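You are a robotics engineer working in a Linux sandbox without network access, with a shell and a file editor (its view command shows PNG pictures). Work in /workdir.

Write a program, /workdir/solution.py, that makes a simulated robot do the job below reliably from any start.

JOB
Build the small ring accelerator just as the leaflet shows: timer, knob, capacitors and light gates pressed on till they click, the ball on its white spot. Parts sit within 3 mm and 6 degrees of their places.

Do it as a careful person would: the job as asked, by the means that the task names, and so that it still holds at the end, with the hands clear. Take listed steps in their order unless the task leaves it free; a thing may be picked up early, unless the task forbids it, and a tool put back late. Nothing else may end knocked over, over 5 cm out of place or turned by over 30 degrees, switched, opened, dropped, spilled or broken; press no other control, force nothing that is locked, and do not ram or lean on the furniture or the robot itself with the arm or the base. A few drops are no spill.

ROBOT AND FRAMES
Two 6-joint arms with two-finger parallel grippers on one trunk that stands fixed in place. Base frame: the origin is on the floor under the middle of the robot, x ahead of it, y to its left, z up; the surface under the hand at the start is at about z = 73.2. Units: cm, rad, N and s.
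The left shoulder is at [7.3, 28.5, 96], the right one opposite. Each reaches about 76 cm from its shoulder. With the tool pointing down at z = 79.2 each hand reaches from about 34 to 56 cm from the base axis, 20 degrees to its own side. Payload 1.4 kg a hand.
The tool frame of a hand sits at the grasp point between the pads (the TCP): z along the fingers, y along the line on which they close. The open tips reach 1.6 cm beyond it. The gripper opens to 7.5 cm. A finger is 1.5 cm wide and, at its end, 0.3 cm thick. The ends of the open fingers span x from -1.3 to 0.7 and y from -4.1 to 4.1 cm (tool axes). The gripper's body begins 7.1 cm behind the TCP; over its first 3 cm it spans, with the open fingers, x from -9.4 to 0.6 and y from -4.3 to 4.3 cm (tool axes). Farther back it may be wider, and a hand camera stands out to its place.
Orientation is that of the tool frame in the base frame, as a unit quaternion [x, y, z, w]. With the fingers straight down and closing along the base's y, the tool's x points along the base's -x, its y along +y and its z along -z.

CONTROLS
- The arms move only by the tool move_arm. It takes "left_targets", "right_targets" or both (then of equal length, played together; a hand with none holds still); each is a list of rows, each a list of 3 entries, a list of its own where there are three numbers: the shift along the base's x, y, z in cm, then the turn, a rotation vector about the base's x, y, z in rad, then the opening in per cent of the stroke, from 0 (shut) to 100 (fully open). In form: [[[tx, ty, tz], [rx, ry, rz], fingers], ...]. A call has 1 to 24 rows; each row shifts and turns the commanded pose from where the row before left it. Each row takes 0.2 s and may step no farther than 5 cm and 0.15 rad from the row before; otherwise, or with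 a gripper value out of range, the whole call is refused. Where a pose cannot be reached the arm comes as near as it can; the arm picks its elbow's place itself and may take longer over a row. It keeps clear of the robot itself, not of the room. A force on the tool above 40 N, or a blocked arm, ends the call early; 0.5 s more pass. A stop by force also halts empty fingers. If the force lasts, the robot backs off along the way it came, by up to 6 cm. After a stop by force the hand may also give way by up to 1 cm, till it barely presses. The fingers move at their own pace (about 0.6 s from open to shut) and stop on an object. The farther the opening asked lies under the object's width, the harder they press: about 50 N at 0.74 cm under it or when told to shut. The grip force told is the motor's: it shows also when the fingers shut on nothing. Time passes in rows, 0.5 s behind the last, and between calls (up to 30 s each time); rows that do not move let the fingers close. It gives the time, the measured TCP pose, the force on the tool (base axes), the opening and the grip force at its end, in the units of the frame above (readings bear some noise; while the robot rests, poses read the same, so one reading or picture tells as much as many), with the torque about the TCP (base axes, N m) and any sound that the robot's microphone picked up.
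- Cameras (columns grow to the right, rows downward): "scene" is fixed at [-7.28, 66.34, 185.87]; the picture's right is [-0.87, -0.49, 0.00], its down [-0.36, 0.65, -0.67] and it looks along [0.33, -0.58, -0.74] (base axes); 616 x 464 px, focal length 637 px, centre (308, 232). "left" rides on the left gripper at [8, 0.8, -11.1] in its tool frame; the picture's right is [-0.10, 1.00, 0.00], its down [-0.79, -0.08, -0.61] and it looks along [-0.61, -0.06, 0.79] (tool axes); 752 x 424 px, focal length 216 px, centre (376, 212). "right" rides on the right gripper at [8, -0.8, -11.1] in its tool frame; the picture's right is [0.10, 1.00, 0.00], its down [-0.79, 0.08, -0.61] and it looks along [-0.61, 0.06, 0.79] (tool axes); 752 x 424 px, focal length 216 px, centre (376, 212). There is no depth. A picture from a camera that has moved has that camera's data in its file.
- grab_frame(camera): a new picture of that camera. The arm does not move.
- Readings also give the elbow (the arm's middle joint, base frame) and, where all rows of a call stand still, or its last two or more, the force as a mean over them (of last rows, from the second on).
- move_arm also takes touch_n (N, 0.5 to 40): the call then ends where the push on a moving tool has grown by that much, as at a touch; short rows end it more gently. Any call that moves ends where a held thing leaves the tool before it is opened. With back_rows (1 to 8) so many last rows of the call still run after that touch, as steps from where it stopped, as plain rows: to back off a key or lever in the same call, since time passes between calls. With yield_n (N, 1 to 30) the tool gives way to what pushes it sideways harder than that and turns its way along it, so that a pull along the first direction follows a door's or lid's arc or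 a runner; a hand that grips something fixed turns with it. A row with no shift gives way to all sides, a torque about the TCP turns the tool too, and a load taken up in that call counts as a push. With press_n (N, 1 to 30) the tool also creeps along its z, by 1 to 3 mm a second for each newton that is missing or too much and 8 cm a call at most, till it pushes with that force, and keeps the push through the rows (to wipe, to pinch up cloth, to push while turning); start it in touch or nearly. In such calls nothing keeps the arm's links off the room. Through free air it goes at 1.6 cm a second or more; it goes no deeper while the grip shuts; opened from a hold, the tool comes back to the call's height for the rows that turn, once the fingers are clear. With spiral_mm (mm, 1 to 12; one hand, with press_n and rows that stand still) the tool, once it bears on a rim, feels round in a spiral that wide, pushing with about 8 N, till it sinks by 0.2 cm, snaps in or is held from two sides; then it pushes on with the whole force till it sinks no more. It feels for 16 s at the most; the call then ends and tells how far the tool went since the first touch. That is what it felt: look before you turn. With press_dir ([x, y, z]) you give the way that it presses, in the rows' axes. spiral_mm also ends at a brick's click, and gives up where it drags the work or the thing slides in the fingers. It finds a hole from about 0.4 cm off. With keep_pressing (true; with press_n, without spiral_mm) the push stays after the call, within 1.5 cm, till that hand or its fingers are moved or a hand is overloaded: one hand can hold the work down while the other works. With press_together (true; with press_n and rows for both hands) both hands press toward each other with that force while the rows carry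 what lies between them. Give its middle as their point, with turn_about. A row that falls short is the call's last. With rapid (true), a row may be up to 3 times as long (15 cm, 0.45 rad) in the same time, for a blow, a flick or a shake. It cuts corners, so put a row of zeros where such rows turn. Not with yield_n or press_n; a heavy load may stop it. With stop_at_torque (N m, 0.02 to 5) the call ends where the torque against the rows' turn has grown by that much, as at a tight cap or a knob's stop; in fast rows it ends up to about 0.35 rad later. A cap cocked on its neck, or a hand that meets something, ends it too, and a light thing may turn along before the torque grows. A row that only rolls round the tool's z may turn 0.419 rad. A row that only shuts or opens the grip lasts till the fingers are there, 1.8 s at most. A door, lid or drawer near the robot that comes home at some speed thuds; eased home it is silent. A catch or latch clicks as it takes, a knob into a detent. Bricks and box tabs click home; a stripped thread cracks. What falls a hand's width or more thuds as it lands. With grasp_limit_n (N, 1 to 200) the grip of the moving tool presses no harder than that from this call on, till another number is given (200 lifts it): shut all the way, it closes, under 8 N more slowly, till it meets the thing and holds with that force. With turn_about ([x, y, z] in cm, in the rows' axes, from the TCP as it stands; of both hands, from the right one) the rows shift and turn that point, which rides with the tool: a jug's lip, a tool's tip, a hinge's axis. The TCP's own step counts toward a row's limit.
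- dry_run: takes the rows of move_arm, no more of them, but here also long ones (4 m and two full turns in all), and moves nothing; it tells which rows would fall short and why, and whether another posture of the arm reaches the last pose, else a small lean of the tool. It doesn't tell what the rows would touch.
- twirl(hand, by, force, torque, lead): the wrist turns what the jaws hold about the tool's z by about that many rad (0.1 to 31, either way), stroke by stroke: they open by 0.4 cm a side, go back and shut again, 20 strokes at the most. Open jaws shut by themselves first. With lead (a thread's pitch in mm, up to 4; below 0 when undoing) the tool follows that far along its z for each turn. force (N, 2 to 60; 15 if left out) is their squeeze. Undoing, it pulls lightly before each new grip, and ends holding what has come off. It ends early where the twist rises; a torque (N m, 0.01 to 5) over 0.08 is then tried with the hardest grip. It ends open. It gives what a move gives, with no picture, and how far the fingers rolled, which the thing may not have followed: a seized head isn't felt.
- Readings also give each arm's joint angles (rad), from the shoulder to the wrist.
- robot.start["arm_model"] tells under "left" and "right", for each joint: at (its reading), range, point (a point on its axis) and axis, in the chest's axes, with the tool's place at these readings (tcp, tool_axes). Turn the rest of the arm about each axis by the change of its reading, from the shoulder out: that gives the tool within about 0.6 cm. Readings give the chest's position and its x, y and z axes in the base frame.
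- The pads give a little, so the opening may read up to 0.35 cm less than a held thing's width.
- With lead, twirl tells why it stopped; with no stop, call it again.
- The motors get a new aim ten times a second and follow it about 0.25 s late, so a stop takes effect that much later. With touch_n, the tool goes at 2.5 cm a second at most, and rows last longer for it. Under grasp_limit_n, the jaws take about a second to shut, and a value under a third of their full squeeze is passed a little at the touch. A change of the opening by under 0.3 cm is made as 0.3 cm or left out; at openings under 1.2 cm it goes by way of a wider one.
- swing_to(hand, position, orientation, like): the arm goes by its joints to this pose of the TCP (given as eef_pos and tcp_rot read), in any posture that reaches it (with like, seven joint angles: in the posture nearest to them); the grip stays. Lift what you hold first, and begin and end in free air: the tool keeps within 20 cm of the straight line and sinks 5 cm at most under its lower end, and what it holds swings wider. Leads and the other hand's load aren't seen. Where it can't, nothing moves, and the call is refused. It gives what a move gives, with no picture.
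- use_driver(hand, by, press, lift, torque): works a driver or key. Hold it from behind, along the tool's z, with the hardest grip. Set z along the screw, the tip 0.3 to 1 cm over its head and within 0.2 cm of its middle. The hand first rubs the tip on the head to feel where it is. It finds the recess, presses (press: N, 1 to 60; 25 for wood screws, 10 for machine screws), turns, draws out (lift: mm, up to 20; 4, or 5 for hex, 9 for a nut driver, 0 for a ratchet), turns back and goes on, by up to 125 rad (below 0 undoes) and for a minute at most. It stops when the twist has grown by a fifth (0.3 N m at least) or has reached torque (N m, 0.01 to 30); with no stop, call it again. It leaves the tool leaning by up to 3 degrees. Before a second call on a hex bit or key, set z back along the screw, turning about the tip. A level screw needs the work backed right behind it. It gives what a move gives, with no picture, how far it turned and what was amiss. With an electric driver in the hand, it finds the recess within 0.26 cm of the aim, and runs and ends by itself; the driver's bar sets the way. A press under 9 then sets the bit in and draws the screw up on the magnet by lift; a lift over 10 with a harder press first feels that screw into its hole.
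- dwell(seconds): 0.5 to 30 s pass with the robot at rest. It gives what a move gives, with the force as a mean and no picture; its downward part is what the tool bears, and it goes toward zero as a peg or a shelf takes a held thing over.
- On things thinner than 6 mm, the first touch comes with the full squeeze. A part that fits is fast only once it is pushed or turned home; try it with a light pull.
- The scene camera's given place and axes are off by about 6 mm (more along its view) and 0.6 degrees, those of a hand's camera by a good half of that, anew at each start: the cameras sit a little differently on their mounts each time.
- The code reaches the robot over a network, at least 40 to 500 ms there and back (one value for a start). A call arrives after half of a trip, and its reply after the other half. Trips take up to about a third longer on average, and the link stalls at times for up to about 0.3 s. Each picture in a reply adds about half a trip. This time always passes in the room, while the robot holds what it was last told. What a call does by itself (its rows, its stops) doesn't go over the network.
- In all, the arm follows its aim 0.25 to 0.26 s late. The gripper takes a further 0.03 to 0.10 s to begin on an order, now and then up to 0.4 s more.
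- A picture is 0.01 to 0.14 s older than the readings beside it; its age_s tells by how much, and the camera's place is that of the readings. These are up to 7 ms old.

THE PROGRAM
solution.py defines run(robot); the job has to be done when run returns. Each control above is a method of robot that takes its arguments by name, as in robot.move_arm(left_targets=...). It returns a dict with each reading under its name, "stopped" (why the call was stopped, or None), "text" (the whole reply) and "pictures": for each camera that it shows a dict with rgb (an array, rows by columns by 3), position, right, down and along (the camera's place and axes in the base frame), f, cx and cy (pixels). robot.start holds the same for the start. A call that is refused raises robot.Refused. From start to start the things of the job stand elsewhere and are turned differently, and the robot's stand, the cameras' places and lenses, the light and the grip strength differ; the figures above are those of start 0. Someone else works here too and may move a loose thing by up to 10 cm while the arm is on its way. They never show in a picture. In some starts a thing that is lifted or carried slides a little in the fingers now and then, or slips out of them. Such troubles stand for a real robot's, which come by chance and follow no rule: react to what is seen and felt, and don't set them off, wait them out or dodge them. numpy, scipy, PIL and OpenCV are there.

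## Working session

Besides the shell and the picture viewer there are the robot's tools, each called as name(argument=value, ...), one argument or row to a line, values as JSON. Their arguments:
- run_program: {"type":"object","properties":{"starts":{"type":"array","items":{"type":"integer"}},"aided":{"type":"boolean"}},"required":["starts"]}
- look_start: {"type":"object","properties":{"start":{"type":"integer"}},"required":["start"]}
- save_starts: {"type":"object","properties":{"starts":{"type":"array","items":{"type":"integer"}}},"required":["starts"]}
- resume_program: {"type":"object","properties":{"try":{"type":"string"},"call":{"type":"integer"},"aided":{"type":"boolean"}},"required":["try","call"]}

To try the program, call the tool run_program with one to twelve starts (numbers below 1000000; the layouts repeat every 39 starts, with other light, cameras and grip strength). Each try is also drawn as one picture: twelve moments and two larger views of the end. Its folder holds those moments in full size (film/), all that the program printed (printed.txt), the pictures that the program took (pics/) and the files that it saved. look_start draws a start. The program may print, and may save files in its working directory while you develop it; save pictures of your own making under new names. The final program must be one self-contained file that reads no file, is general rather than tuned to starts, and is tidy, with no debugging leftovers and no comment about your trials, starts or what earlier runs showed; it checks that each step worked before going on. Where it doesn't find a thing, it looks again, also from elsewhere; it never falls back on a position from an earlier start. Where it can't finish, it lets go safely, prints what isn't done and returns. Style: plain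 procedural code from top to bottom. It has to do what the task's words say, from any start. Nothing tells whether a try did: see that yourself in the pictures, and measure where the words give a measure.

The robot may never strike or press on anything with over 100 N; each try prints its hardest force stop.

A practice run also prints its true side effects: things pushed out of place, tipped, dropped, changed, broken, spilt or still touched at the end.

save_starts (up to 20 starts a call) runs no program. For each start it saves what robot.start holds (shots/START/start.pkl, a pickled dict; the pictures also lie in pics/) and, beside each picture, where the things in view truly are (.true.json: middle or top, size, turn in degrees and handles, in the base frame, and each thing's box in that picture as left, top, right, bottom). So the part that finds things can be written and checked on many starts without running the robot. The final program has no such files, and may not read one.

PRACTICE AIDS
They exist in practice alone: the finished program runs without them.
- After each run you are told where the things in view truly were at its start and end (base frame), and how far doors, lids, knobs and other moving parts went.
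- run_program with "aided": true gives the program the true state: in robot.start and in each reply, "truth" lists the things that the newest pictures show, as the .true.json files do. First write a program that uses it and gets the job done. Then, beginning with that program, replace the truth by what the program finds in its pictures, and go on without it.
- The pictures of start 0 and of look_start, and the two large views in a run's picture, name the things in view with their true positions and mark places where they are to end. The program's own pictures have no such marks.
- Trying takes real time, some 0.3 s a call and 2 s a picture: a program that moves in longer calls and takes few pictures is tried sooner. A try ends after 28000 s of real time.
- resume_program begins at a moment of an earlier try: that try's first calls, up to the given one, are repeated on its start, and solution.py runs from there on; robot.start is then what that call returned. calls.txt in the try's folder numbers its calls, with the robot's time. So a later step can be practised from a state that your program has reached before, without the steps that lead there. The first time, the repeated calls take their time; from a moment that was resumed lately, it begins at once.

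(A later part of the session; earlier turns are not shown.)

```bash
cd /workdir; cat src/6_plan*; cat dev/t.sh dev/m.sh dev/n.sh dev/s.py dev/ed.py
```

```text
# ---------------------------------------------------------------- planning
# A move takes one part with one grasp either to its place or to a stop on the mat.

MARGINS = np.array([(0.2, np.inf), (0.4, 1.5), (0.8, 0.5), (1.6, 0.2)])
STOP_COST = 3.0
PLAY = {"take": 1.0, "fetch": 2.2, "stop": 1.0, "place": 0.6}
# To fetch a far part the jaws may meet it askew; it turns to lie flat between them.
SKEWS = [(shift(z=1) @ turn("z", roll * DEG) @ turn("x", lean * DEG) @ shift(z=-1), 1 + np.hypot(roll, lean) / 8)
         for roll in (-24, -12, 0, 12, 24) for lean in (-24, -12, 0, 12, 24) if 0 < np.hypot(roll, lean) < 30]


def relief_levels(part):
    heights = relief(part)
    return np.array([widened(heights, margin) for margin in MARGINS[:, 0]])


def opened_hands(arm, openings):
    shut = hand_cloud(arm, 0)
    return shut + np.minimum(openings, STROKE)[:, None, None] * (hand_cloud(arm, 1) - shut)


def posture_costs(arm, kind, tools, q, purpose):
    """Joints near their limits, a straight elbow and leaning tools are poor; at a place, so is a slanting view."""
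    costs = 8 * (0.16 - slack(q)).clip(0) + (6 if purpose == "place" else 1.5) * (0.9 - q[:, 2]).clip(0)
    if purpose != "place":
        return costs + 0.4 * np.arccos(-tools[:, 2, 2].clip(-1, 1)) ** 2
    lean = np.arccos(-tools[:, 2, 2].clip(-1, 1))
    slant = np.arccos(tools[:, 2, :3] @ unit(arm.mount[:3, 3]))
    if kind is BALL:
        # The fingers are to close along the track, so that they keep the ball from rolling when it is let go.
        costs = costs + 12 * (tools[:, :3, 1] @ board_pose()[:3, 1]) ** 2
    return costs + (lean / (0.3 if kind.clicks else 0.5)) ** 2 + 1.5 * slant ** 2


def blind_costs(arm, kind, T, tools):
    """The robot's own shelf may hide a part from the hand's camera, at the grasp or above it."""
    eyes, middle = (tools @ arm.mount)[:, :3, 3], middle_of(kind, T)
    return sum(5.0 * ~in_sight(eyes + [-0.5, 0, up], middle - [back, 0, 0]) for up in (0, 5) for back in (0, min(kind.radius, 2)))


def viable_grasps(kind, T, purpose, skew=np.eye(4)):
    """The twins and grasps that come from above and clear both the part itself and its ground."""
    own = np.full(RELIEF_SIZE, MAT_TOP - 0.4, np.float32)
    raise_relief(own, kind.shape, T)
    tools = (T @ kind.twins)[:, None] @ (kind.tools @ skew)
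    twin, grasp = np.nonzero((tools[..., 2, 2] < -0.45) & (abs(tools[..., 2, 1]) < 0.3))
    free = headroom(own, carry(tools[twin, grasp], opened_hands(world.arms[0], kind.widths[grasp] + PLAY[purpose]))) > 0
    return twin[free], grasp[free]


def grasp_costs(kind, T, levels, purpose, skew=np.eye(4), viable=None):
    """For each arm and grasp: its cost on a part with pose T, and on which twin of that pose."""
    twin, grasp = viable or viable_grasps(kind, T, purpose, skew)
    tools = (T @ kind.twins)[twin] @ kind.tools[grasp] @ skew
    costs = np.full((2, len(kind.twins), len(kind.tools)), np.inf)
    for arm, table in zip(world.arms, costs):
        q, raised = joints_for(arm, np.array([tools, shift(z=2 + kind.engage) @ tools]))
        k = np.flatnonzero((slack(q) > 0.04) & (slack(raised) > 0.03))
        if len(k):
            hands = opened_hands(arm, kind.widths[grasp[k]] + PLAY[purpose])
            rooms = headroom(levels, carry(tools[k], hands))
            cost = posture_costs(arm, kind, tools[k], q[k], purpose)
            if T[0, 3] < SHELF_EDGE + 14:
                rooms = np.minimum(rooms, 10 * headroom(ROBOT_BODY, carry(stated_tool(arm, q[k]), hands)))
                cost += blind_costs(arm, kind, T, tools[k])
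            cost += 3 * (0.4 - rooms[0]).clip(0)
            cost += np.where(rooms < 0.12, MARGINS[:, 1:], 0).sum(0)
            table[twin[k], grasp[k]] = np.where(headroom(levels[-1], arm_cloud(arm, q[k])) > 0.5, cost, np.inf)
    return costs.min(1), costs.argmin(1)


def stops_for(kind, rest, levels):
    """Poses in which a part can be set down on free bits of the mat."""
    free = (levels[0] < MAT_TOP + 0.05) & on_mat(RELIEF_X, RELIEF_Y, 0.5)
    room = cv2.distanceTransform(free.astype(np.uint8), cv2.DIST_L2, 5) * GRAIN
    stops, points = [], kind.shape.points[::2]
    for arms in (world.arms, world.arms[1:]):
        away = np.max([abs(np.hypot(RELIEF_X - arm.base[0, 3], RELIEF_Y - arm.base[1, 3]) - 36) for arm in arms], 0)
        merit = np.where(room > 2.5, np.minimum(room, kind.radius + 5) - 0.3 * (away - 4).clip(0), -np.inf)
        for _ in range(5):
            cell = np.unravel_index(merit.argmax(), merit.shape)
            if np.isfinite(merit[cell]):
                x, y = RELIEF_X[cell], RELIEF_Y[cell]
                merit[np.hypot(RELIEF_X - x, RELIEF_Y - y) < 4] = -np.inf
                poses = shift(x, y, MAT_TOP) @ turn("z", np.arange(0, 360 / len(kind.twins), 30) * DEG) @ rest
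                clouds = carry(poses, points)
                stops += list(poses[(headroom(levels[2], clouds) > -0.1) & on_mat(clouds[..., 0], clouds[..., 1], 0.3).all(1)])
    return stops


def rests_of(kind):
    """The ways in which a part may be set down; any will do for a kind that has been upset."""
    return kind.rests if kind.name in world.upset else kind.rests[:kind.usual_rests]


def free_places(kind):
    return [place for place in kind.places if all(part.place is not place for part in world.parts)]


def plan_move(part, places):
    """The first move of the cheapest way to bring a part to one of the places or, without any, out of the way."""
    kind, levels = part.kind, relief_levels(part)
    ways = [(*grasp_costs(kind, part.pose, levels, "take"), np.eye(4), 0.0)]
    if (ways[0][0] + kind.costs + part.blame).min() > 3:
        ways += [(*grasp_costs(kind, part.pose, levels, "fetch", skew), skew, cost) for skew, cost in SKEWS]
    offers = np.array([costs + extra for costs, _, _, extra in ways])
    taking = offers.min(0) + kind.costs + part.blame
    if not np.isfinite(taking).any():
        return None
    ends = [board_pose() @ shift(z=kind.drop) @ place for place in places]
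    tables = [grasp_costs(kind, T, levels, "place") for T in ends]
    totals = np.array([costs for costs, _ in tables] + [np.full(taking.shape, np.inf)])
    stop_cost = STOP_COST + part.stops
    if (taking + totals).min() > taking.min() + totals.min() + stop_cost + 0.5 or not np.isfinite(totals).any():
        for rest in rests_of(kind):
            viable = viable_grasps(kind, shift(30, 0, MAT_TOP) @ rest, "stop")
            stops = [T for T in stops_for(kind, rest, levels) if places or norm(T[:2, 3] - part.pose[:2, 3]) > 8]
            tables += [grasp_costs(kind, T, levels, "stop", viable=viable) for T in stops]
            ends += stops
        at_stops = np.array([costs for costs, _ in tables[len(places):]]).reshape(-1, *taking.shape)
        direct = totals[:-1]
        onward = np.full(len(at_stops), np.inf if places else 0.0)
        for _ in range(4):
            totals = np.concatenate([direct, at_stops + stop_cost + onward[:, None, None], totals[-1:]])
            onward = np.minimum(onward, (at_stops + kind.costs + totals.min(0)).min((1, 2)))
    end, a, g = np.unravel_index((taking + totals).argmin(), totals.shape)
    if not np.isfinite(taking[a, g] + totals[end, a, g]):
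        return None
    _, twins, skew, askew = ways[offers[:, a, g].argmin()]
    twin_here, twin_there = kind.twins[twins[a, g]], kind.twins[tables[end][1][a, g]]
    return Record(part=part, arm=world.arms[a], index=(a, g), grasp=twin_here @ kind.tools[g], skew=skew,
                  width=kind.widths[g], play=PLAY["fetch" if askew else "take"], twin=twin_there @ inverse(twin_here),
                  place=places[end] if end < len(places) else None, end=ends[end], cost=taking[a, g] + totals[end, a, g])


def blame_for(move):
    """What a move that fails adds to the cost of its grasp and of those like it."""
    kind, (a, g) = move.part.kind, move.index
    unlike = norm(((kind.twins @ kind.tools[g])[:, None] - kind.tools)[..., :3, :].reshape(len(kind.twins), -1, 12)).min(0)
    return np.outer(np.where(np.arange(2) == a, 1, 0.3), np.exp(-unlike ** 2))


def in_the_way(part):
    """The nearest loose part of the kit without which this one could be moved."""
    others = [other for other in world.parts if other is not part and other.pose is not None and other.kind.places]
    for other in sorted(others, key=lambda other: norm(other.pose[:3, 3] - part.pose[:3, 3]))[:4]:
        T, other.pose = other.pose, None
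        move = plan_move(part, free_places(part.kind))
        other.pose = T
        if move is not None:
            return other
    return None


def ways_to_drag(part):
    """The free shifts along the table, those first that leave the part easiest to grip."""
    kind, levels, T = part.kind, relief_levels(part), laid_down(part.kind, part.pose)
    ground = widened(np.where(ROBOT_BODY > 0, MAT_TOP - MAT_THICKNESS, relief(part)).astype(np.float32), 0.2)
    offers = []
    for heading, length in itertools.product(np.arange(0, 360, 20) * DEG, (3, 6)):
        way = length * np.array([np.cos(heading), np.sin(heading), 0])
        end = shift(*way) @ T
        room = headroom(ground, carry(shift(*np.outer(way, np.linspace(0.2, 1, 6))) @ T, kind.shape.points[::2])).min()
        if room > -0.3 and may_lie_at(*middle_of(kind, end)[:2]):
            cost = min((grasp_costs(kind, end, levels, "take")[0] + kind.costs).min(), 20)
            offers.append((cost + 0.4 * norm((end - board_pose())[:2, 3]) + 12 * (room < -0.1), way))
    return [way for _, way in sorted(offers, key=lambda offer: offer[0])]


def plan_drag(part):
    """The arm, the tool pose with the shut fingertips on top of the part, and the shift to drag it by."""
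    kind, middle, heights = part.kind, middle_of(part.kind, part.pose), widened(relief(part), 0.4)
    x, y = np.meshgrid(*[c + np.arange(-12, 13) * 0.25 for c in middle[:2]])
    tops = cv2.erode(heights_of(kind.shape, part.pose, x, y), np.ones((3, 3)))
    spots = np.dstack([x, y, tops])[tops > tops.max() - 0.15][::2]
    yaw, lean, roll = (grid.ravel() * DEG for grid in np.meshgrid(np.arange(0, 360, 15), (15, 30, 40, 48, 55), np.arange(0, 360, 30)))
    turns = turn("z", yaw) @ turn("y", lean) @ DOWN @ turn("z", roll)
    tips = carry(turns, rectangle(-0.73, 0.6, -0.3, 0.3, FINGER_TIP))
    weights = np.exp(-10 * tips[..., 2:])
    tools = (shift(*np.moveaxis(spots[:, None] - (weights * tips).sum(1) / weights.sum(1), -1, 0)) @ turns).reshape(-1, 4, 4)
    plain_costs = (norm(spots - middle)[:, None] + 2 * lean ** 2).ravel()
    for way in ways_to_drag(part)[:6]:
        offers = []
        for arm in world.arms:
            q = joints_for(arm, np.array([tools, shift(*way) @ tools, shift(z=1.5) @ tools]))
            costs = np.where(slack(q).min(0) > 0.04, plain_costs + 8 * (0.3 - slack(q).min(0)).clip(0), np.inf)
            k = np.argsort(costs)[:min(np.isfinite(costs).sum(), 3000)]
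            hand = hand_cloud(arm, 0)
            rooms = [headroom(heights, carry(shift(*share * way) @ tools[k], hand)) for share in (0, 0.5, 1)]
            rooms += [headroom(ROBOT_BODY, carry(stated_tool(arm, q[0, k]), hand)), headroom(heights, arm_cloud(arm, q[0, k]))]
            offers += [(costs[i], arm, tools[i]) for i in k[np.min(rooms, 0) > 0.4][:1]]
        if offers:
            return *min(offers, key=lambda offer: offer[0])[1:], way
    return None


def stop_for_load(arm):
    """The best stop for the part as it sits in the hand."""
    kind = Record(**{**vars(arm.load.kind), "tools": inverse(arm.in_hand)[None], "widths": np.array([arm.width])})
    levels, a, offers = relief_levels(arm.load), int(arm is world.arms[1]), []
    for rest in rests_of(kind):
        viable = viable_grasps(kind, shift(30, 0, MAT_TOP) @ rest, "stop")
        for T in stops_for(kind, rest, levels):
            costs, twins = grasp_costs(kind, T, levels, "stop", viable=viable)
            offers.append((costs[a, 0], T @ kind.twins[twins[a, 0]]))
    cost, T = min(offers, key=lambda offer: offer[0], default=(np.inf, None))
    if not np.isfinite(cost):
        raise Trouble("there is no room to set the part down")
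    return T
#!/bin/bash
# t.sh run starts... : one line per move, troubles in full
r=$1; shift
for s in "$@"; do echo "== $s"; cd /workdir/runs/$(printf %03d $r)_start$s
python - <<'PY'
import re
out=[]; 
for l in open('notes.txt'):
    m=re.match(r'\[(\d+)s c(\d+) p(\d+)\] +(.*)',l)
    if not m: out.append(l.strip()[:100]); continue
    t,c,p,x=m.groups()
    if x.startswith('MOVE'):
        w=x.split(); k=re.match(r'MOVE (drag )?(.*?) (left|right)',x)
        name={'capacitor':'C','timer':'T','knob':'K','blue coil':'Bc','orange coil':'Oc','track curve':'V','lock clip':'L','light gate':'G','ball':'O'}.get(k.group(2),k.group(2))
        out.append(name+k.group(3)[0]+('~' if k.group(1) else '' if ' True ' in x else '>')+('*' if re.search(r' 2\.2 to',x) else '')+c)
    elif x.startswith('TROUBLE'): out.append(f'\n  [c{c} p{p} {x[8:]}]')
    elif x.startswith('felt'): out[-1]+='f'
    elif x.startswith('stuck'): out[-1]+='!'
    elif x.startswith('SLID'): out[-1]+='s'
    elif x.startswith(('MISSING','END','Trace')): out.append(x[:150])
    elif 'thud' in x: out[-1]+='(thud)'
print(' '.join(out))
PY
done
#!/bin/bash
# m.sh run start [from [to]]: the moves and troubles
cd /workdir/runs/$(printf %03d $1)_start$2
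awk -v a=${3:-0} -v b=${4:-99999} '{c=$2; sub(/^c/,"",c); if ($1 !~ /^\[/ || (c+0>=a && c+0<=b)) print}' notes.txt | grep -E 'MOVE|TROUBLE|END|SLID|felt|held at|pressed|Error|MISSING' | sed -E 's/^\[[0-9]+s /[/; s/ +/ /g; s/\[ /[/g; s/ \]/]/g; s/(\.[0-9])[0-9]+/\1/g; s/(held at|felt|pressed|stuck)( True| False)? \[([^ ]+ [^ ]+ [^ ]+)[^]]*\].*/\1\2 [\3]/; s/(MOVE.*) \[[^]]*\]$/\1/; s/ 7[0-9]\.[0-9]?\]/]/g' | cut -c1-110
#!/bin/bash
# n.sh run start [from-call [to-call]] : notes without the noise
cd /workdir/runs/$(printf %03d $1)_start$2
awk -v a=${3:-0} -v b=${4:-99999} '{c=$2; sub(/^c/,"",c); if ($1 !~ /^\[/ || (c+0>=a && c+0<=b)) print}' notes.txt | grep -v -e "head pan" -e '\] seen' -e '\] learn' -e CHECKPOINT | sed -E 's/^\[[0-9]+s /[/; s/ +/ /g; s/\[ /[/g; s/(\.[0-9])[0-9]+/\1/g' | cut -c1-170
# s.py run start pattern [pattern...] : sheet of overlays; pattern = pic[:tag]
import sys,glob,cv2,numpy as np
d=f'/workdir/runs/{int(sys.argv[1]):03d}_start{sys.argv[2]}/show'; ims=[]; size=330
for p in sys.argv[3:]:
    n,_,t=p.partition(':'); fs=sorted(glob.glob(f'{d}/{int(n):03d}_*{t}*.jpg'))
    for f in fs[-1:]:
        im=cv2.imread(f); k=size/max(im.shape[:2]); im=cv2.resize(im,None,fx=k,fy=k,interpolation=cv2.INTER_AREA)
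        ims.append(np.pad(im,((0,size-im.shape[0]),(0,size-im.shape[1]),(0,0))))
n=min(4,len(ims))
while len(ims)%n: ims.append(ims[0]*0)
cv2.imwrite('/workdir/v/a.png',np.vstack([np.hstack(ims[i:i+n]) for i in range(0,len(ims),n)]))
def sub(f,a,b,n=1):
    f='/workdir/'+f; s=open(f).read(); assert a in s,(f,a); open(f,'w').write(s.replace(a,b) if n==0 else s.replace(a,b,n))
def between(f,a,b,new):
    """replace from the start of a up to (not including) b"""
    f='/workdir/'+f; s=open(f).read(); i=s.index(a); j=len(s) if b is None else s.index(b,i+1); open(f,'w').write(s[:i]+new+s[j:])
```

```bash
cd /workdir; cat src/4_find*
```

```text
# ---------------------------------------------------------------- finding things by colour
# A colour is three ranges: of log(red / green), of log(blue / green) and of log brightness,
# after the picture has been balanced on the mat.

MAT_COLOUR = np.array([68, 90, 77]) / 255
COLOURS = {"mat": ((-0.55, -0.15), (-0.35, -0.04), (-2.4, 0)), "lime": ((-2, -0.55), (-2, -0.25), (-2, 1)),
           "blue": ((-2, -0.2), (0.24, 2), (-3, 1)), "purple": ((0.08, 1), (0.22, 2), (-3, 1)),
           "red": ((0.5, 3), (-0.46, 0.3), (-3, 1)), "orange": ((0.38, 1.1), (-3, -0.42), (-3, 1)),
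           "yellow": ((-0.12, 0.34), (-3, -0.66), (-3, 1)), "grey": ((-0.2, 0.04), (0.02, 0.25), (-2.2, -0.3)),
           "dark": ((-0.15, 0.28), (-0.13, 0.25), (-5, -1.3)), "pale": ((-0.13, 0.075), (-0.08, 0.09), (-0.95, 1)),
           "table": ((0.07, 0.3), (-0.27, -0.06), (-1.2, 1))}
DULL = ("grey", "dark", "pale")


def colour_mask(view, colour, shadow=0.0):
    """The pixels of a colour, which may lie in a shadow so deep."""
    if view.shades is None:
        logs = np.log(cv2.GaussianBlur(view.light, (0, 0), 0.6) + 0.002) / 2.2
        red, green, blue = np.moveaxis(logs, 2, 0)
        mat = (abs(green - red - 0.3) < 0.15) & (abs(green - blue - 0.17) < 0.12)
        if mat.sum() > 6000:
            view.arm.balance = (np.log(MAT_COLOUR) - np.median(logs[mat][::7], 0)).astype(np.float32)
        logs += view.arm.balance
        view.shades = np.dstack([logs[..., 0] - logs[..., 1], logs[..., 2] - logs[..., 1], logs.max(2)])
    low, high = np.transpose(COLOURS[colour])
    return cv2.inRange(view.shades, low - [0, 0, shadow], high) > 0


def seen_share(views, colour, unseen=0.0):
    """For each cell of the table, the share of the views that show this colour there."""
    maps = [ground_map(view, colour_mask(view, colour).astype(np.uint8), MAT_TOP) for view in views]
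    hits, looks = sum(found * shown.astype(int) for found, shown in maps), sum(shown.astype(int) for _, shown in maps)
    return np.where(looks, hits / np.maximum(looks, 1), unseen).astype(np.float32)


def find_mat(views):
    """Finds the mat, calibrates on its edges, and gives its front, back, right and left limit."""
    size = [round(2 * half / CELL) | 1 for half in MAT_HALF]
    cover = cv2.blur(seen_share(views, "mat", 0.5), size, borderType=cv2.BORDER_CONSTANT)
    at = np.unravel_index(cover.argmax(), cover.shape)
    world.state[MAT.slot] = GROUND_X[at], GROUND_Y[at], 0
    if sum(track_mat(view, screens_of(view, [])) for view in views) < 3:
        raise Trouble("the mat is not to be found")
    for view in views:
        view.pose = camera_at(view.arm, view.q)
    return [middle + side * half for middle, half in zip(world.state[MAT.slot], MAT_HALF) for side in (-1, 1)]


def find_fixtures(views):
    """The foot of the leaflet and the middles of the spools on either side of it."""
    behind = (GROUND_X > world.mat[1] - 2) & (GROUND_X < world.mat[1] + 24)
    white, table = seen_share(views, "pale"), seen_share(views, "table")

    def foot(x, y):
        face, before = (x > 0) & (x < 3) & (abs(y) < 21), (x < 0) & (x > -3) & (abs(y) < 21)
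        return balanced(face, before | ((x > -1) & (x < 2) & (abs(abs(y) - 22.5) < 1.5)))

    _, leaflet = best_place(white, foot, np.arange(-16, 17, 2) * DEG, behind & (GROUND_X < world.mat[1] + 14))
    spools = []
    for side in (-1, 1):
        beside = behind & (side * (GROUND_Y - leaflet[1, 3]) > 28) & (GROUND_X > world.mat[1] + 9)
        beside &= (GROUND_Y > world.mat[2]) & (GROUND_Y < world.mat[3] + 5)
        spools.append(best_place(1 - table.clip(0, 0.5) * 2, lambda x, y: balanced(
            (x < 2) & (np.hypot(x, y) < 10), (x < 2) & (abs(np.hypot(x, y) - 11.5) < 1.5)), [0], beside)[1])
    return leaflet, spools


def on_mat(x, y, margin=0.0):
    x0, y0, yaw = world.state[MAT.slot]
    x, y = x - x0, y - y0
    return (abs(x + yaw * y) < MAT_HALF[0] - margin) & (abs(y - yaw * x) < MAT_HALF[1] - margin)


def on_board(x, y, margin=0.0):
    return (abs(carry(inverse(board_pose()), [(x, y, 0)])[0, :2]) + margin < BOARD_HALF).all()


def ground_height(x, y):
    """The height of what lies under a part: the board with what is built on it, the mat or the bare table."""
    if on_board(x, y):
        return np.median(heights_of(world.built, board_pose(), *np.meshgrid(x + np.linspace(-0.4, 0.4, 3), y + np.linspace(-0.4, 0.4, 3))).clip(BOARD_TOP))
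    return MAT_TOP if on_mat(x, y, -0.5) else MAT_TOP - MAT_THICKNESS


def middle_of(kind, T):
    return carry(T, [kind.middle])[..., 0, :]


def resting_doubt(kind, T, length):
    """What is known of a part that lies about near this pose, as a covariance in its own frame."""
    x, y, z = middle_of(kind, T)
    if on_board(x, y, -0.8 * kind.radius):
        height, tilt = 0.7, 12 * DEG
    elif on_mat(x, y, -kind.radius) and not on_mat(x, y, kind.radius):
        height, tilt = 0.2, 4 * DEG
    else:
        height, tilt = 0.15, 0.8 * DEG
    return restated(spread((length, length, height), (tilt, tilt, 15 * DEG)), inverse(T) @ shift(x, y, z))


def silhouette(view, kind, T):
    """Where a part with pose T in the camera's frame shows its colour and where it does not, and their corner."""
    pixels = project(view, carry(T, np.concatenate(kind.shape.solids))).clip(-200, view.size + 200)
    rim = int(np.clip(0.45 * view.focal / middle_of(kind, T)[2], 3, 7))
    corner = np.floor(pixels.min(0)).astype(int) - rim - 1
    size = np.ceil(pixels.max(0)).astype(int) + rim + 2 - corner
    mask = convex_mask(view, kind.shape.solids, T, np.zeros(size[::-1], np.uint8), 1, corner)
    mask[(grown(mask, rim) > 0) & (mask == 0)] = 2
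    for patch, normal in kind.shape.patches:
        if normal is None or (T[:3, :3] @ normal) @ carry(T, patch)[0] < 0:
            convex_mask(view, [patch], T, mask, 0 if normal is None else 2, corner)
    return (mask == 1).astype(np.float32), (mask == 2).astype(np.float32), corner


def evidence_of(view, colour, unknown, shadow=0.0):
    """1 where the picture shows the colour, 0 where it does not, and in between where it cannot tell."""
    return np.where(unknown, 0.45, colour_mask(view, colour, shadow)).astype(np.float32)


def likeness(view, kind, T, evidence, reach):
    """How well a part's silhouette fits the colour when it may slide by some pixels, and by which it slides."""
    if middle_of(kind, T)[2] < 4:
        return 0.0, np.zeros(2)
    body, rim, corner = silhouette(view, kind, T)
    window = cv2.warpAffine(evidence, np.c_[np.eye(2), reach - corner].astype(float), np.add(body.shape[::-1], 2 * reach).tolist(),
                            flags=cv2.INTER_NEAREST, borderValue=0.45)
    extra = cv2.matchTemplate((window == 1).astype(np.float32), rim, cv2.TM_CCORR)
    scores = cv2.matchTemplate(window, body, cv2.TM_CCORR) / (body.sum() + extra + 1)
    return float(scores.max()), np.array(np.unravel_index(scores.argmax(), scores.shape))[::-1] - reach


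def point_under(view, pixel, z):
    ray = view.pose[:3, :3] @ np.r_[(pixel - view.centre) / view.focal, 1]
    return view.pose[:3, 3] + ray * (z - view.pose[2, 3]) / min(ray[2], -1e-3)


def slid(view, kind, T, pixels):
    """The pose, moved along the table so that it shows so many pixels away."""
    middle = middle_of(kind, T)
    there = point_under(view, project(view, carry(inverse(view.pose), [middle]))[0] + pixels, middle[2])
    return shift(*(there - middle)) @ T


def colour_candidates(view, kind, evidence, edges, reach):
    """Where the part's colour ends, across each sample of its silhouette."""
    body, rim, corner = silhouette(view, kind, edges.pose)
    near = edges.pixels[:, None] - corner + np.array([[-2], [2]]) * edges.normals[:, None]
    inward = pixels_at(body, near) * pixels_at(rim, near)[:, ::-1]
    steps = np.arange(-reach - 3, reach + 3.01)
    profile = pixels_at(evidence, edges.pixels[:, None] + steps[:, None] * edges.normals[:, None])
    fall = (profile[:, :-4] + profile[:, 1:-3] - profile[:, 3:-1] - profile[:, 4:]) / 2
    return peaks((inward[:, :1] - inward[:, 1:]) * fall - 0.6, steps[2:-2], 2.0)


def lamp_vote(view, kind, T):
    """1 if the red lamp of a light gate shows where this pose has it, -1 if it ought to but does not."""
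    lamp = carry(T, [(0, 0, 2.85)])[0]
    pixel = project(view, lamp)
    if kind is not GATE or unit(lamp) @ T[:3, 2] > -0.15 or not inside(view, pixel, 4):
        return 0
    u, v = pixel.round().astype(int)
    red, blue, _ = np.moveaxis(view.shades[v - 2:v + 3, u - 2:u + 3], 2, 0)
    return 0 if gripper_mask(view)[v, u] else 1 if (red + blue.clip(None, 0)).max() > 0.25 else -1


def fit_finely(view, kind, T, doubt, evidence, screens, search, start=None):
    """Fits a part's edges, and adds the covariance, how well the colour matches, and the merit on the whole."""
    fit = fit_edges(view, kind.shape, T, doubt, screens, search, start, blur=0.4)
    fit.doubt = np.linalg.inv(np.linalg.inv(doubt) + fit.information)
    fit.match = likeness(view, kind, fit.pose, evidence, 1)[0]
    fit.merit = fit.match + 0.4 * fit.score + 0.06 * lamp_vote(view, kind, fit.pose)
    return fit


def fit_part(view, kind, T, doubt, evidence, screens, start=None):
    """Fits a part near pose T in the camera's frame: roughly by its colour, then finely by its edges."""
    scale = view.focal / max(middle_of(kind, T)[2], 5)
    search = [(int(reach * scale) + 3, reach * scale / 2 + 1) for reach in (0.9, 0.4)]
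    rough = fit_edges(view, kind.shape, T, doubt, (), search, start, partial(colour_candidates, view, kind, evidence), 0.5)
    return fit_finely(view, kind, T, doubt, evidence, screens, NARROW, rough.pose)


def fit_resting(view, kind, T, evidence, screens):
    """Fits a part that lies about near pose T."""
    fit = fit_part(view, kind, inverse(view.pose) @ T, resting_doubt(kind, T, 1.0), evidence, screens)
    fit.pose = view.pose @ fit.pose
    return fit


def search_part(view, kind, evidence, pixel, reach, screens, any_rest):
    """The best of all ways in which a part may lie near a pixel."""
    back, found = inverse(view.pose), []
    for rests in (kind.rests[:kind.usual_rests], kind.rests[kind.usual_rests:] if any_rest else []):
        tries = []
        for rest in rests:
            x, y, _ = point_under(view, pixel, MAT_TOP + middle_of(kind, rest)[2])
            yaws = np.arange(0, 360 / (len(kind.twins) if abs(rest[2, 2]) > 0.9 else 1), 15) * DEG
            poses = shift(x, y, ground_height(x, y)) @ turn("z", yaws) @ rest
            matches, slides = zip(*(likeness(view, kind, back @ T, evidence, reach) for T in poses))
            best = matches >= np.maximum(np.roll(matches, 1), np.roll(matches, -1)).clip(0.35)
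            tries += [(matches[k], slid(view, kind, poses[k], slides[k])) for k in np.flatnonzero(best)]
        fits = [fit_resting(view, kind, T, evidence, screens) for _, T in sorted(tries, key=lambda t: -t[0])[:5]]
        for fit in fits:
            fit.merit -= 0.05 * bool(found)
        found += fits
        if found and max(fit.match for fit in found) > 0.8:
            break
    return max(found, key=lambda fit: fit.merit, default=None)


def surroundings(view, part=None, built=True):
    """The kinds of the parts other than this one, each with its pose in the camera's frame."""
    poses = [board_pose() @ other.place if built and other.place is not None else
             tool_at(view.arm, view.q) @ view.arm.in_hand if other is view.arm.load else other.pose for other in world.parts]
    return [(other.kind, inverse(view.pose) @ T) for other, T in zip(world.parts, poses) if other is not part and T is not None]


def screens_of(view, parts):
    """The gripper, the board and these parts, as shapes with poses in the camera's frame."""
    return [gripper_screen(view), (BARE_BOARD, inverse(view.pose) @ board_pose())] + [(kind.shape, T) for kind, T in parts]


def covered(view, parts, colour=None, before=np.inf):
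    """The pixels hidden by the gripper, and by fittings and parts that may have this colour or lie nearer than a distance."""
    mask = np.zeros(view.size[::-1], np.uint8)
    things = [(BARE_BOARD.solids[1:], colour in DULL, inverse(view.pose) @ board_pose())]
    for solids, alike, T in things + [(kind.shape.solids, kind.colour == colour, T) for kind, T in parts]:
        convex_mask(view, [solid for solid in solids if alike or norm(carry(T, solid).mean(0)) < before], T, mask)
    return (grown(mask, 2) > 0) | gripper_mask(view)


def setting(view, part, T, shadow=0.0):
    """For a part near pose T in the camera's frame: the evidence of its colour, and the screens that may hide it."""
    kind, middle = part.kind, middle_of(part.kind, T)
    near = [(other, at) for other, at in surroundings(view, part)
            if norm(np.cross(middle_of(other, at), unit(middle))) < other.radius + 2 * kind.radius + 1]
    return evidence_of(view, kind.colour, covered(view, near, kind.colour, norm(middle)), shadow), screens_of(view, near)


def refit(view, part, T, tight, wide, starts):
    """Fits a part within a tight covariance of pose T in the camera's frame, unless it has clearly shifted."""
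    kind, (evidence, screens) = part.kind, setting(view, part, T, 0.5)
    kept = fit_finely(view, kind, T, tight, evidence, screens, MEDIUM[1:])
    fits = [fit_finely(view, kind, T, wide, evidence, screens, MEDIUM[1:], start) for start in starts]
    fits += [fit_part(view, kind, T, wide, evidence, screens, start) for start in starts[::3]]
    in_view = max(kept.support, 1e-3) / max(kept.score, 1e-3)

    def merit(fit):
        step = gap(T, fit.pose)
        return 0.7 * fit.match + min(fit.support / in_view, 1) + (0.15 if fit is kept else -0.02 * step @ np.linalg.solve(wide, step))

    best = max([kept, *fits], key=merit)
    best.shifted = best is not kept
    note("   refit", kept.match, kept.score, gap(T, kept.pose) * [10, 10, 10, 57, 57, 57], "free", max(map(merit, fits)) - merit(kept), gap(T, max(fits, key=merit).pose) * [10, 10, 10, 57, 57, 57])
    return best


def search_track(view, ball):
    """Takes over the ball's pose if the view shows it anywhere in the track; gives that pose on the board."""
    board = track_board(view, screens_of(view, surroundings(view, built=False))[2:])
    if board is None:
        return None
    others = surroundings(view, ball)
    poses, screens = board.pose @ TRACK_LINE, screens_of(view, others)
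    tops = carry(poses, [(0, 0, 0.35)])[:, 0]
    free = (tops[:, 2] > 4) & (tops[:, 2] < 28) & inside(view, project(view, tops), 10)
    for screen, at in screens:
        free &= ~hidden(screen, inverse(at)[:3, 3], carry(inverse(at), tops), 0.05)
    evidence = (colour_mask(view, BALL.colour) & ~covered(view, others, BALL.colour, 0)).astype(np.float32)
    matches = np.array([likeness(view, BALL, T, evidence, 1)[0] if seen else 0 for T, seen in zip(poses, free)])
    best = np.flatnonzero(matches >= np.maximum(np.roll(matches, 1), np.roll(matches, -1)).clip(0.25))
    fits = [fit_finely(view, BALL, T, spread((0.3, 0.06, 0.04), 0.01), evidence, screens, NARROW) for T in poses[best]]
    for fit, place in zip(fits, TRACK_LINE[best]):
        # Gleams on the grey track look much like the ball; near its spot the track is orange.
        fit.score += 0.12 * (norm((place - BALL.places[0])[:2, 3]) < 1.3)
    fit = max(fits, key=lambda fit: fit.score + 0.3 * fit.match, default=None)
    note("  in track", fit and (round(fit.match, 2), round(float(fit.score), 2), (inverse(board.pose) @ fit.pose)[:3, 3]))
    if fit is None or fit.match < 0.3 or fit.score < 0.65:
        return None
    show("track", view, BALL.shape, fit)
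    ball.pose, ball.doubt = view.pose @ fit.pose, fit.doubt
    return inverse(board.pose) @ fit.pose


def may_lie_at(x, y):
    """Whether a part can lie there, on the table before or between the fixtures."""
    front, back, right, left = world.mat
    cell = ((np.array([x, y]) - RELIEF_CORNER) / GRAIN).astype(int).clip(0, np.subtract(RELIEF_SIZE, 1))
    return front - 3 < x < back + 20 and right - 3.5 < y < left + 6 + 0.4 * (x - front) and (world.fixed[tuple(cell)] < 77 or x < back)


def in_sight(eye, spot):
    """Whether the fixtures leave the view from the eye to a spot free."""
    return headroom(world.fixed, np.linspace(eye, spot + 3 * unit(eye - spot), 30, axis=-2)) > 0


def sightings(view, kind, steepness):
    """Parts of a kind that the view shows apart from the known ones, at no flatter an angle than this."""
    # A part that has been dropped may lie on others, and is looked for where its colour stands out from theirs.
    plain = [BLUE_COIL, ORANGE_COIL] + [CURVE, TIMER, CAPACITOR] * (kind is CLIP) if kind.name in world.upset and kind in (CLIP, GATE, BALL) else []
    evidence = evidence_of(view, kind.colour, covered(view, [known for known in surroundings(view) if known[0] not in plain]))
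    _, _, boxes, centres = cv2.connectedComponentsWithStats(
        cv2.morphologyEx((evidence == 1).astype(np.uint8), cv2.MORPH_CLOSE, np.ones((3, 3))))
    found = []
    for (_, _, width, height, area), centre in zip(boxes[1:], centres[1:]):
        spot = point_under(view, centre, MAT_TOP + 1)
        sight = spot - view.pose[:3, 3]
        scale = view.focal / (sight @ view.pose[:3, 2])
        if -unit(sight)[2] < steepness or scale < 9 * steepness - 1.5 or not may_lie_at(*spot[:2]):
            continue
        size = kind.radius * scale
        if 0.25 < area / size ** 2 < 12 and in_sight(view.pose[:3, 3], spot):
            reach = int(0.3 * size + abs(max(width, height) / 2 - 0.8 * size)) + 2
            fit = search_part(view, kind, evidence, centre, reach, [gripper_screen(view)], kind.name in world.upset)
            if fit and fit.match > 0.5 and fit.score > 0.3:
                show("seen_" + kind.colour, view, kind.shape, Record(pose=inverse(view.pose) @ fit.pose, score=fit.match))
                found.append(fit)
    return found


def shows(view, spot):
    seen = carry(inverse(view.pose), [spot])[0]
    pixel = project(view, seen)
    return (seen[2] > 4 and inside(view, pixel, 15) and not gripper_mask(view)[tuple(pixel[::-1].astype(int))]
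            and in_sight(view.pose[:3, 3], spot))


def agreement(views, kind, T):
    """How well the three best views bear out that a part lies there."""
    ranked = []
    for view in views:
        if shows(view, middle_of(kind, T)):
            ranked.append((norm(middle_of(kind, T) - view.pose[:3, 3]) ** 2 / (view.pose[2, 3] - MAT_TOP), view))
    matches = [likeness(view, kind, inverse(view.pose) @ T, evidence_of(view, kind.colour, gripper_mask(view)), 3)[0]
               for _, view in sorted(ranked, key=lambda pair: pair[0])[:3]]
    return np.mean(matches + matches[:1]) if matches else 0.0


def swap_ends(capacitor):
    flip = shift(z=3.4) @ turn("x", PI)
    capacitor.pose, capacitor.doubt = capacitor.pose @ flip, restated(capacitor.doubt, flip)


def note_print(view, part):
    """Weighs which end of a capacitor bears the print, which is its top, and turns its pose to suit."""
    T, red = inverse(view.pose) @ part.pose, colour_mask(view, "red")
    x, y = (grid.ravel() for grid in np.meshgrid(np.linspace(-0.55, 0.55, 9), np.linspace(-1.3, 1.3, 19)))
    for z, side in ((3.4, 1), (0, -1)):
        points = carry(T, np.c_[x, y, np.full(len(x), z)])
        pixels = project(view, points)
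        facing = -side * unit(points.mean(0)) @ T[:3, 2]
        if facing > 0.3 and points[:, 2].min() > 3 and inside(view, pixels).all():
            u, v = pixels.round().astype(int).T
            if not covered(view, surroundings(view, part), "red", norm(points.mean(0)))[v, u].any():
                part.top_known += side * np.clip((0.85 - red[v, u].mean()) / 0.15, -1, 1) * (facing * view.focal / points[0, 2] / 10) ** 2
    if part.top_known < 0:
        part.top_known *= -1
        swap_ends(part)


def lost_parts():
    return [part for part in world.parts if part.pose is None and part.place is None and all(arm.load is not part for arm in world.arms)]


def collect(views, kind):
    """Gives poses to those parts of a kind that have none, as far as the views show them."""
    for steepness, least in ((0.8, 0.72), (0.62, 0.68), (0.62, 0.55), (0.4, 0.55)):
        for view in views:
            missing = [part for part in lost_parts() if part.kind is kind]
            if not missing:
                return
            fits = sightings(view, kind, steepness)
            for fit in fits:
                fit.match = agreement(views, kind, fit.pose)
                note("seen", kind.name, middle_of(kind, fit.pose), round(fit.merit, 2), round(fit.match, 2))
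            for part, fit in zip(missing, sorted((fit for fit in fits if fit.match > least), key=lambda fit: -fit.match)):
                if all(other.pose is None or norm(middle_of(other.kind, other.pose) - middle_of(kind, fit.pose)) > 1.5 for other in world.parts):
                    part.pose, part.doubt, part.top_known = fit.pose, fit.doubt, 0.0
                    if part.last is None or norm(middle_of(kind, fit.pose) - part.last) > 2:
                        part.blame = 0
                    note("found", kind.name, middle_of(kind, fit.pose), fit.match)
```

```bash
cd /workdir; dev/n.sh 18 91 44 60; echo ...; dev/n.sh 18 91 130 190 | grep -v -e recheck | head -70
```

```text
[c50 p23] found blue coil [21.1 -64.5 75.1] 0.7
[c50 p23] found orange coil [25.5 -52.1 75.1] 0.7
[c50 p23] found timer [37.5 -46.6 74.3] 0.7
[c50 p23] found capacitor [38.2 -63. 74.1] 0.9
[c50 p23] found capacitor [18.4 -32.1 74.1] 0.8
[c50 p23] found track curve [22.0 13.4 74.3] 0.8
[c50 p23] found track curve [38.8 10.4 74.3] 0.8
[c50 p23] found track curve [47.0 9.9 74.4] 0.9
[c50 p23] found track curve [30.6 10.6 74.3] 0.9
[c50 p23] found lock clip [43.8 24.7 74.3] 0.8
[c50 p23] found lock clip [49.7 29.2 74.4] 0.8
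[c50 p23] found lock clip [34.5 24.8 74.3] 0.8
[c50 p23] found lock clip [56.5 26.9 74.2 ] 0.8
[c50 p23] found lock clip [56.5 12.1 74.2 ] 0.7
[c50 p23] found lock clip [22.0 29.9 74.3] 0.6
[c50 p23] found green disc [47.8 -61.3 73.5] 0.9
[c50 p23] found light gate [46.6 -46.0 73.8] 0.7
[c50 p23] found light gate [46.0 -68.3 73.8] 0.7
[c50 p23] found knob [21.4 -39.8 74.0] 0.7
[c50 p23] found ball [38.6 -55.4 73.8] 0.8
[c50 p23] MOVE capacitor right [18.4 -32.1 74.1] 4.0 1.0 to [29.7 -62.5 73.2] False 5.1 [-0.5 -0.2 -0.8]
[c52 p24] recheck knob False 0.7 0.7 [0.5 0.0 0.0 -0.2 0.1 0. ]
[c52 p24] recheck capacitor True 0.9 0.8 [-0.0 0.2 -0.3 -0.9 0.3 -2.2]
[c52 p24] lower [-2.8 -1.8 -50.7 -1.3 0.8 -1.8 ] lag [0. 0. 0.] [0. -0.6 0.8]
[c53 p24] lower [1.5 -0.0 -21.5 -0.1 -0.3 -0.5] lag [1.5 -0.0 -1.2] [-0.6 -0.8 0.1]
[c54 p24] lower [0.5 -0.7 -11.7 0.0 -0.3 -0.3] lag [2.1 -0.8 -4.3] [1.7 0.4 3.6]
[c56 p24] TROUBLE the fingers have met something
[c59 p24] rise [0.1 0.3 -2.3 0.1 0.0 -0.0] lag [0.2 0.3 2.6] [0.2 -0.1 -0.7]
[c60 p24] rise [0.1 0.4 -12.2 0.0 0.0 0.2] lag [0.3 0.8 2.4] [0.4 0.4 -0.6]
...
[c130 p34] TEXT ['heard: snap']
[c130 p34] pressed True [-0.3 -1.3 1.5 0.1 -0.1 -0.1 ] [-2.3 -1.2 16.5]
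[c133 p34] rise [-0.0 -0.0 -2.0 0.0 -0.1 0. ] lag [-0.0 -0.0 2.9] [-0.3 -0.6 -1.5]
[c134 p34] rise [-0.2 -0.2 -10.1 0.0 -0.0 0. ] lag [-0.2 -0.2 4.8] [0.4 0.1 0.1]
[c135 p34] rise [0.0 0.4 -41.7 -0.1 0.1 0.1] lag [-0.2 0.2 3.0] [1.9 0.2 0.3]
[c135 p34] MOVE capacitor right [18.4 -32.2 74.1] 4.0 1.0 to [29.7 -62.5 73.2] False 5.7 [-0.5 -0.2 -0.8]
[c137 p35] lower [-0.2 -1.5 -53.6 -1.3 -1.5 0.5 ] lag [0. 0. 0.] [-0.8 0.3 -0.8]
[c138 p35] lower [1.0 0.8 -21.3 -0.2 0.0 0.2] lag [1.0 0.9 0.0] [-1.3 0.4 1.1]
[c139 p35] lower [0.3 0.1 -7.9 0.3 -0.0 -0.1] lag [1.3 1.0 0.6] [-0.4 -0.5 1.2]
[c140 p35] lower [0.9 0.7 -7.4 0.0 -0.6 -0.3] lag [2.2 1.7 -6.8] [0.8 -0.8 6.6]
[c142 p35] TROUBLE the fingers have met something
[c145 p35] rise [0.7 0.1 -1.6 0.0 -0.3 0. ] lag [0.8 0.1 3.3] [0.8 0.2 -1.1]
[c146 p35] rise [-0.5 -0.4 -12.0 0.1 0.2 -0.1] lag [0.2 -0.3 3.2] [1.4 0.5 -0.5]
[c147 p35] rise [-0.4 -0.8 -71.0 0.1 -0.1 -0.0] lag [-0.2 -1.2 2.3 ] [-0.9 -0.8 -0.4]
[c147 p35] MOVE capacitor right [18.4 -32.2 74.0] 4.0 1.0 to [29.7 -62.5 73.2] False 6.7 [-0.4 -0.2 -0.8]
[c149 p36] lower [-1.2 1.4 -51.3 -0.9 1.8 1.2] lag [0. 0. 0.] [-2. 0.3 1.1]
[c150 p36] lower [1.5 0.0 -18.5 0.1 -0.0 -0.0] lag [1.6 0.0 1.9] [-1.5 -0.4 1.2]
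[c151 p36] lower [-0.2 0.4 -10.0 0.0 -0.1 0.0] lag [1.3 0.4 -0.6] [-0.5 0.4 2.5]
[c153 p36] TROUBLE the fingers have met something
[c156 p36] rise [0.0 0.4 -3.7 0.0 -0.1 0.0] lag [0.1 0.4 1.2] [0.3 0. -0.2]
[c157 p36] rise [-0.9 -0.1 -11.2 -0.0 0.1 -0. ] lag [-0.8 0.2 1.9] [0.7 0.1 -2.6]
[c158 p36] rise [-0.9 0.1 -69.9 0.0 -0.0 0.0] lag [-1.7 0.3 2.0] [1.6 1.1 -2.3]
[c158 p36] MOVE capacitor right [18.4 -32.2 74.0] 4.0 1.0 to [29.7 -62.5 73.2] False 7.7 [-0.5 -0.2 -0.8]
[c160 p37] lower [0.7 -0.6 -52.4 -1.2 0.7 -1.4] lag [0. 0. 0.] [-0.1 -0.4 -1. ]
[c161 p37] lower [1.1 -0.4 -20.4 -0.0 -0.5 -0.6] lag [1.1 -0.5 0.5] [-1.1 -0.7 0.4]
[c162 p37] lower [0.8 0.6 -12.2 0.0 -0.4 0.0] lag [1.9 0.1 -3.5 ] [-0.9 0.5 3.1]
[c164 p37] TROUBLE the fingers have met something
[c167 p37] rise [0.0 -0. -2.7 0. -0. 0. ] lag [0.0 -0. 2.2] [0.7 0.2 -0.3]
[c168 p37] rise [-0.6 0.0 -11.6 -0.0 0.0 0.0] lag [-0.5 0.0 2.6] [-0.1 0. -0.7]
[c169 p37] rise [2.0 0.2 -69.6 0.1 -0.2 0.1] lag [1.5 0.3 2.9] [0.8 0.6 -1.8]
[c169 p37] MOVE capacitor right [18.4 -32.2 74. ] 4.0 1.0 to [29.7 -62.5 73.2] False 9.4 [-0.5 -0.2 -0.8]
[c170 p37] rise [-0.2 -0.1 -4.4 -0.0 0.0 -0.0] lag [-0.2 -0.1 0.5] [-0.9 -0.2 -1.6]
[c171 p37] rise [-0.1 0.2 -13.7 -0.0 0.1 0.1] lag [-0.4 0.0 -1.2] [0.4 0.3 -0.4]
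[c172 p37] rise [-0.3 -0.2 -47.2 -0. 0.0 -0.0] lag [-0.7 -0.2 -1.1] [0.9 -0.3 -0.5]
[c174 p38] lower [-2. -0.7 -53.8 0.5 1.0 -0.1] lag [0. 0. 0.] [0. -0.6 -0.3]
[c175 p38] lower [-0.4 0.1 -20.0 0.3 -0.2 0. ] lag [-0.3 0.1 1.4] [0.6 0.6 -0.7]
[c176 p38] lower [0.3 0.6 -13.8 0.3 -0.1 0.1] lag [-0.1 0.8 -4.3] [0.8 -0.2 4.7]
[c178 p38] TROUBLE the fingers have met something
[c181 p38] rise [0.8 1.1 -2.8 0.1 -0.0 -0.1] lag [0.8 1.1 2.1] [0.1 0.1 -1.2]
[c182 p38] rise [0.6 0.2 -12.0 0.1 -0.1 -0.1] lag [1.5 1.4 2.1] [0.6 -0.7 -1.4]
[c183 p38] rise [-0.6 1.0 -68.6 -0. 0.1 0.2] lag [0.8 2.5 3.4] [-0.2 0.7 -1.1]
[c183 p38] MOVE capacitor right [18.4 -32.2 73.9] 4.0 1.0 to [29.7 -62.5 73.2] False 9.8 [-0.5 -0.2 -0.8 ]
[c184 p38] rise [0.0 -0.1 -5.3 0. -0. -0.0] lag [0.0 -0.1 -0.3] [0.7 -0.4 -1.4]
[c185 p38] rise [0.4 0.0 -11.9 0.0 -0.0 0. ] lag [0.4 -0.0 -0.3] [1.4 0.1 -0.4]
[c186 p38] rise [-0.4 -1.6 -50.8 -0.0 0.0 0.0] lag [-0. -1.7 0.7] [0.5 1.1 -0.6]
[c188 p39] TROUBLE the grasp does not suit the part as it lies
[c190 p39] MOVE timer right [37.5 -46.6 74.3] 4.0 1.0 to [35.5 -19.4 74.2 ] True 0.8 [-0. -0.0 -1. ]
```

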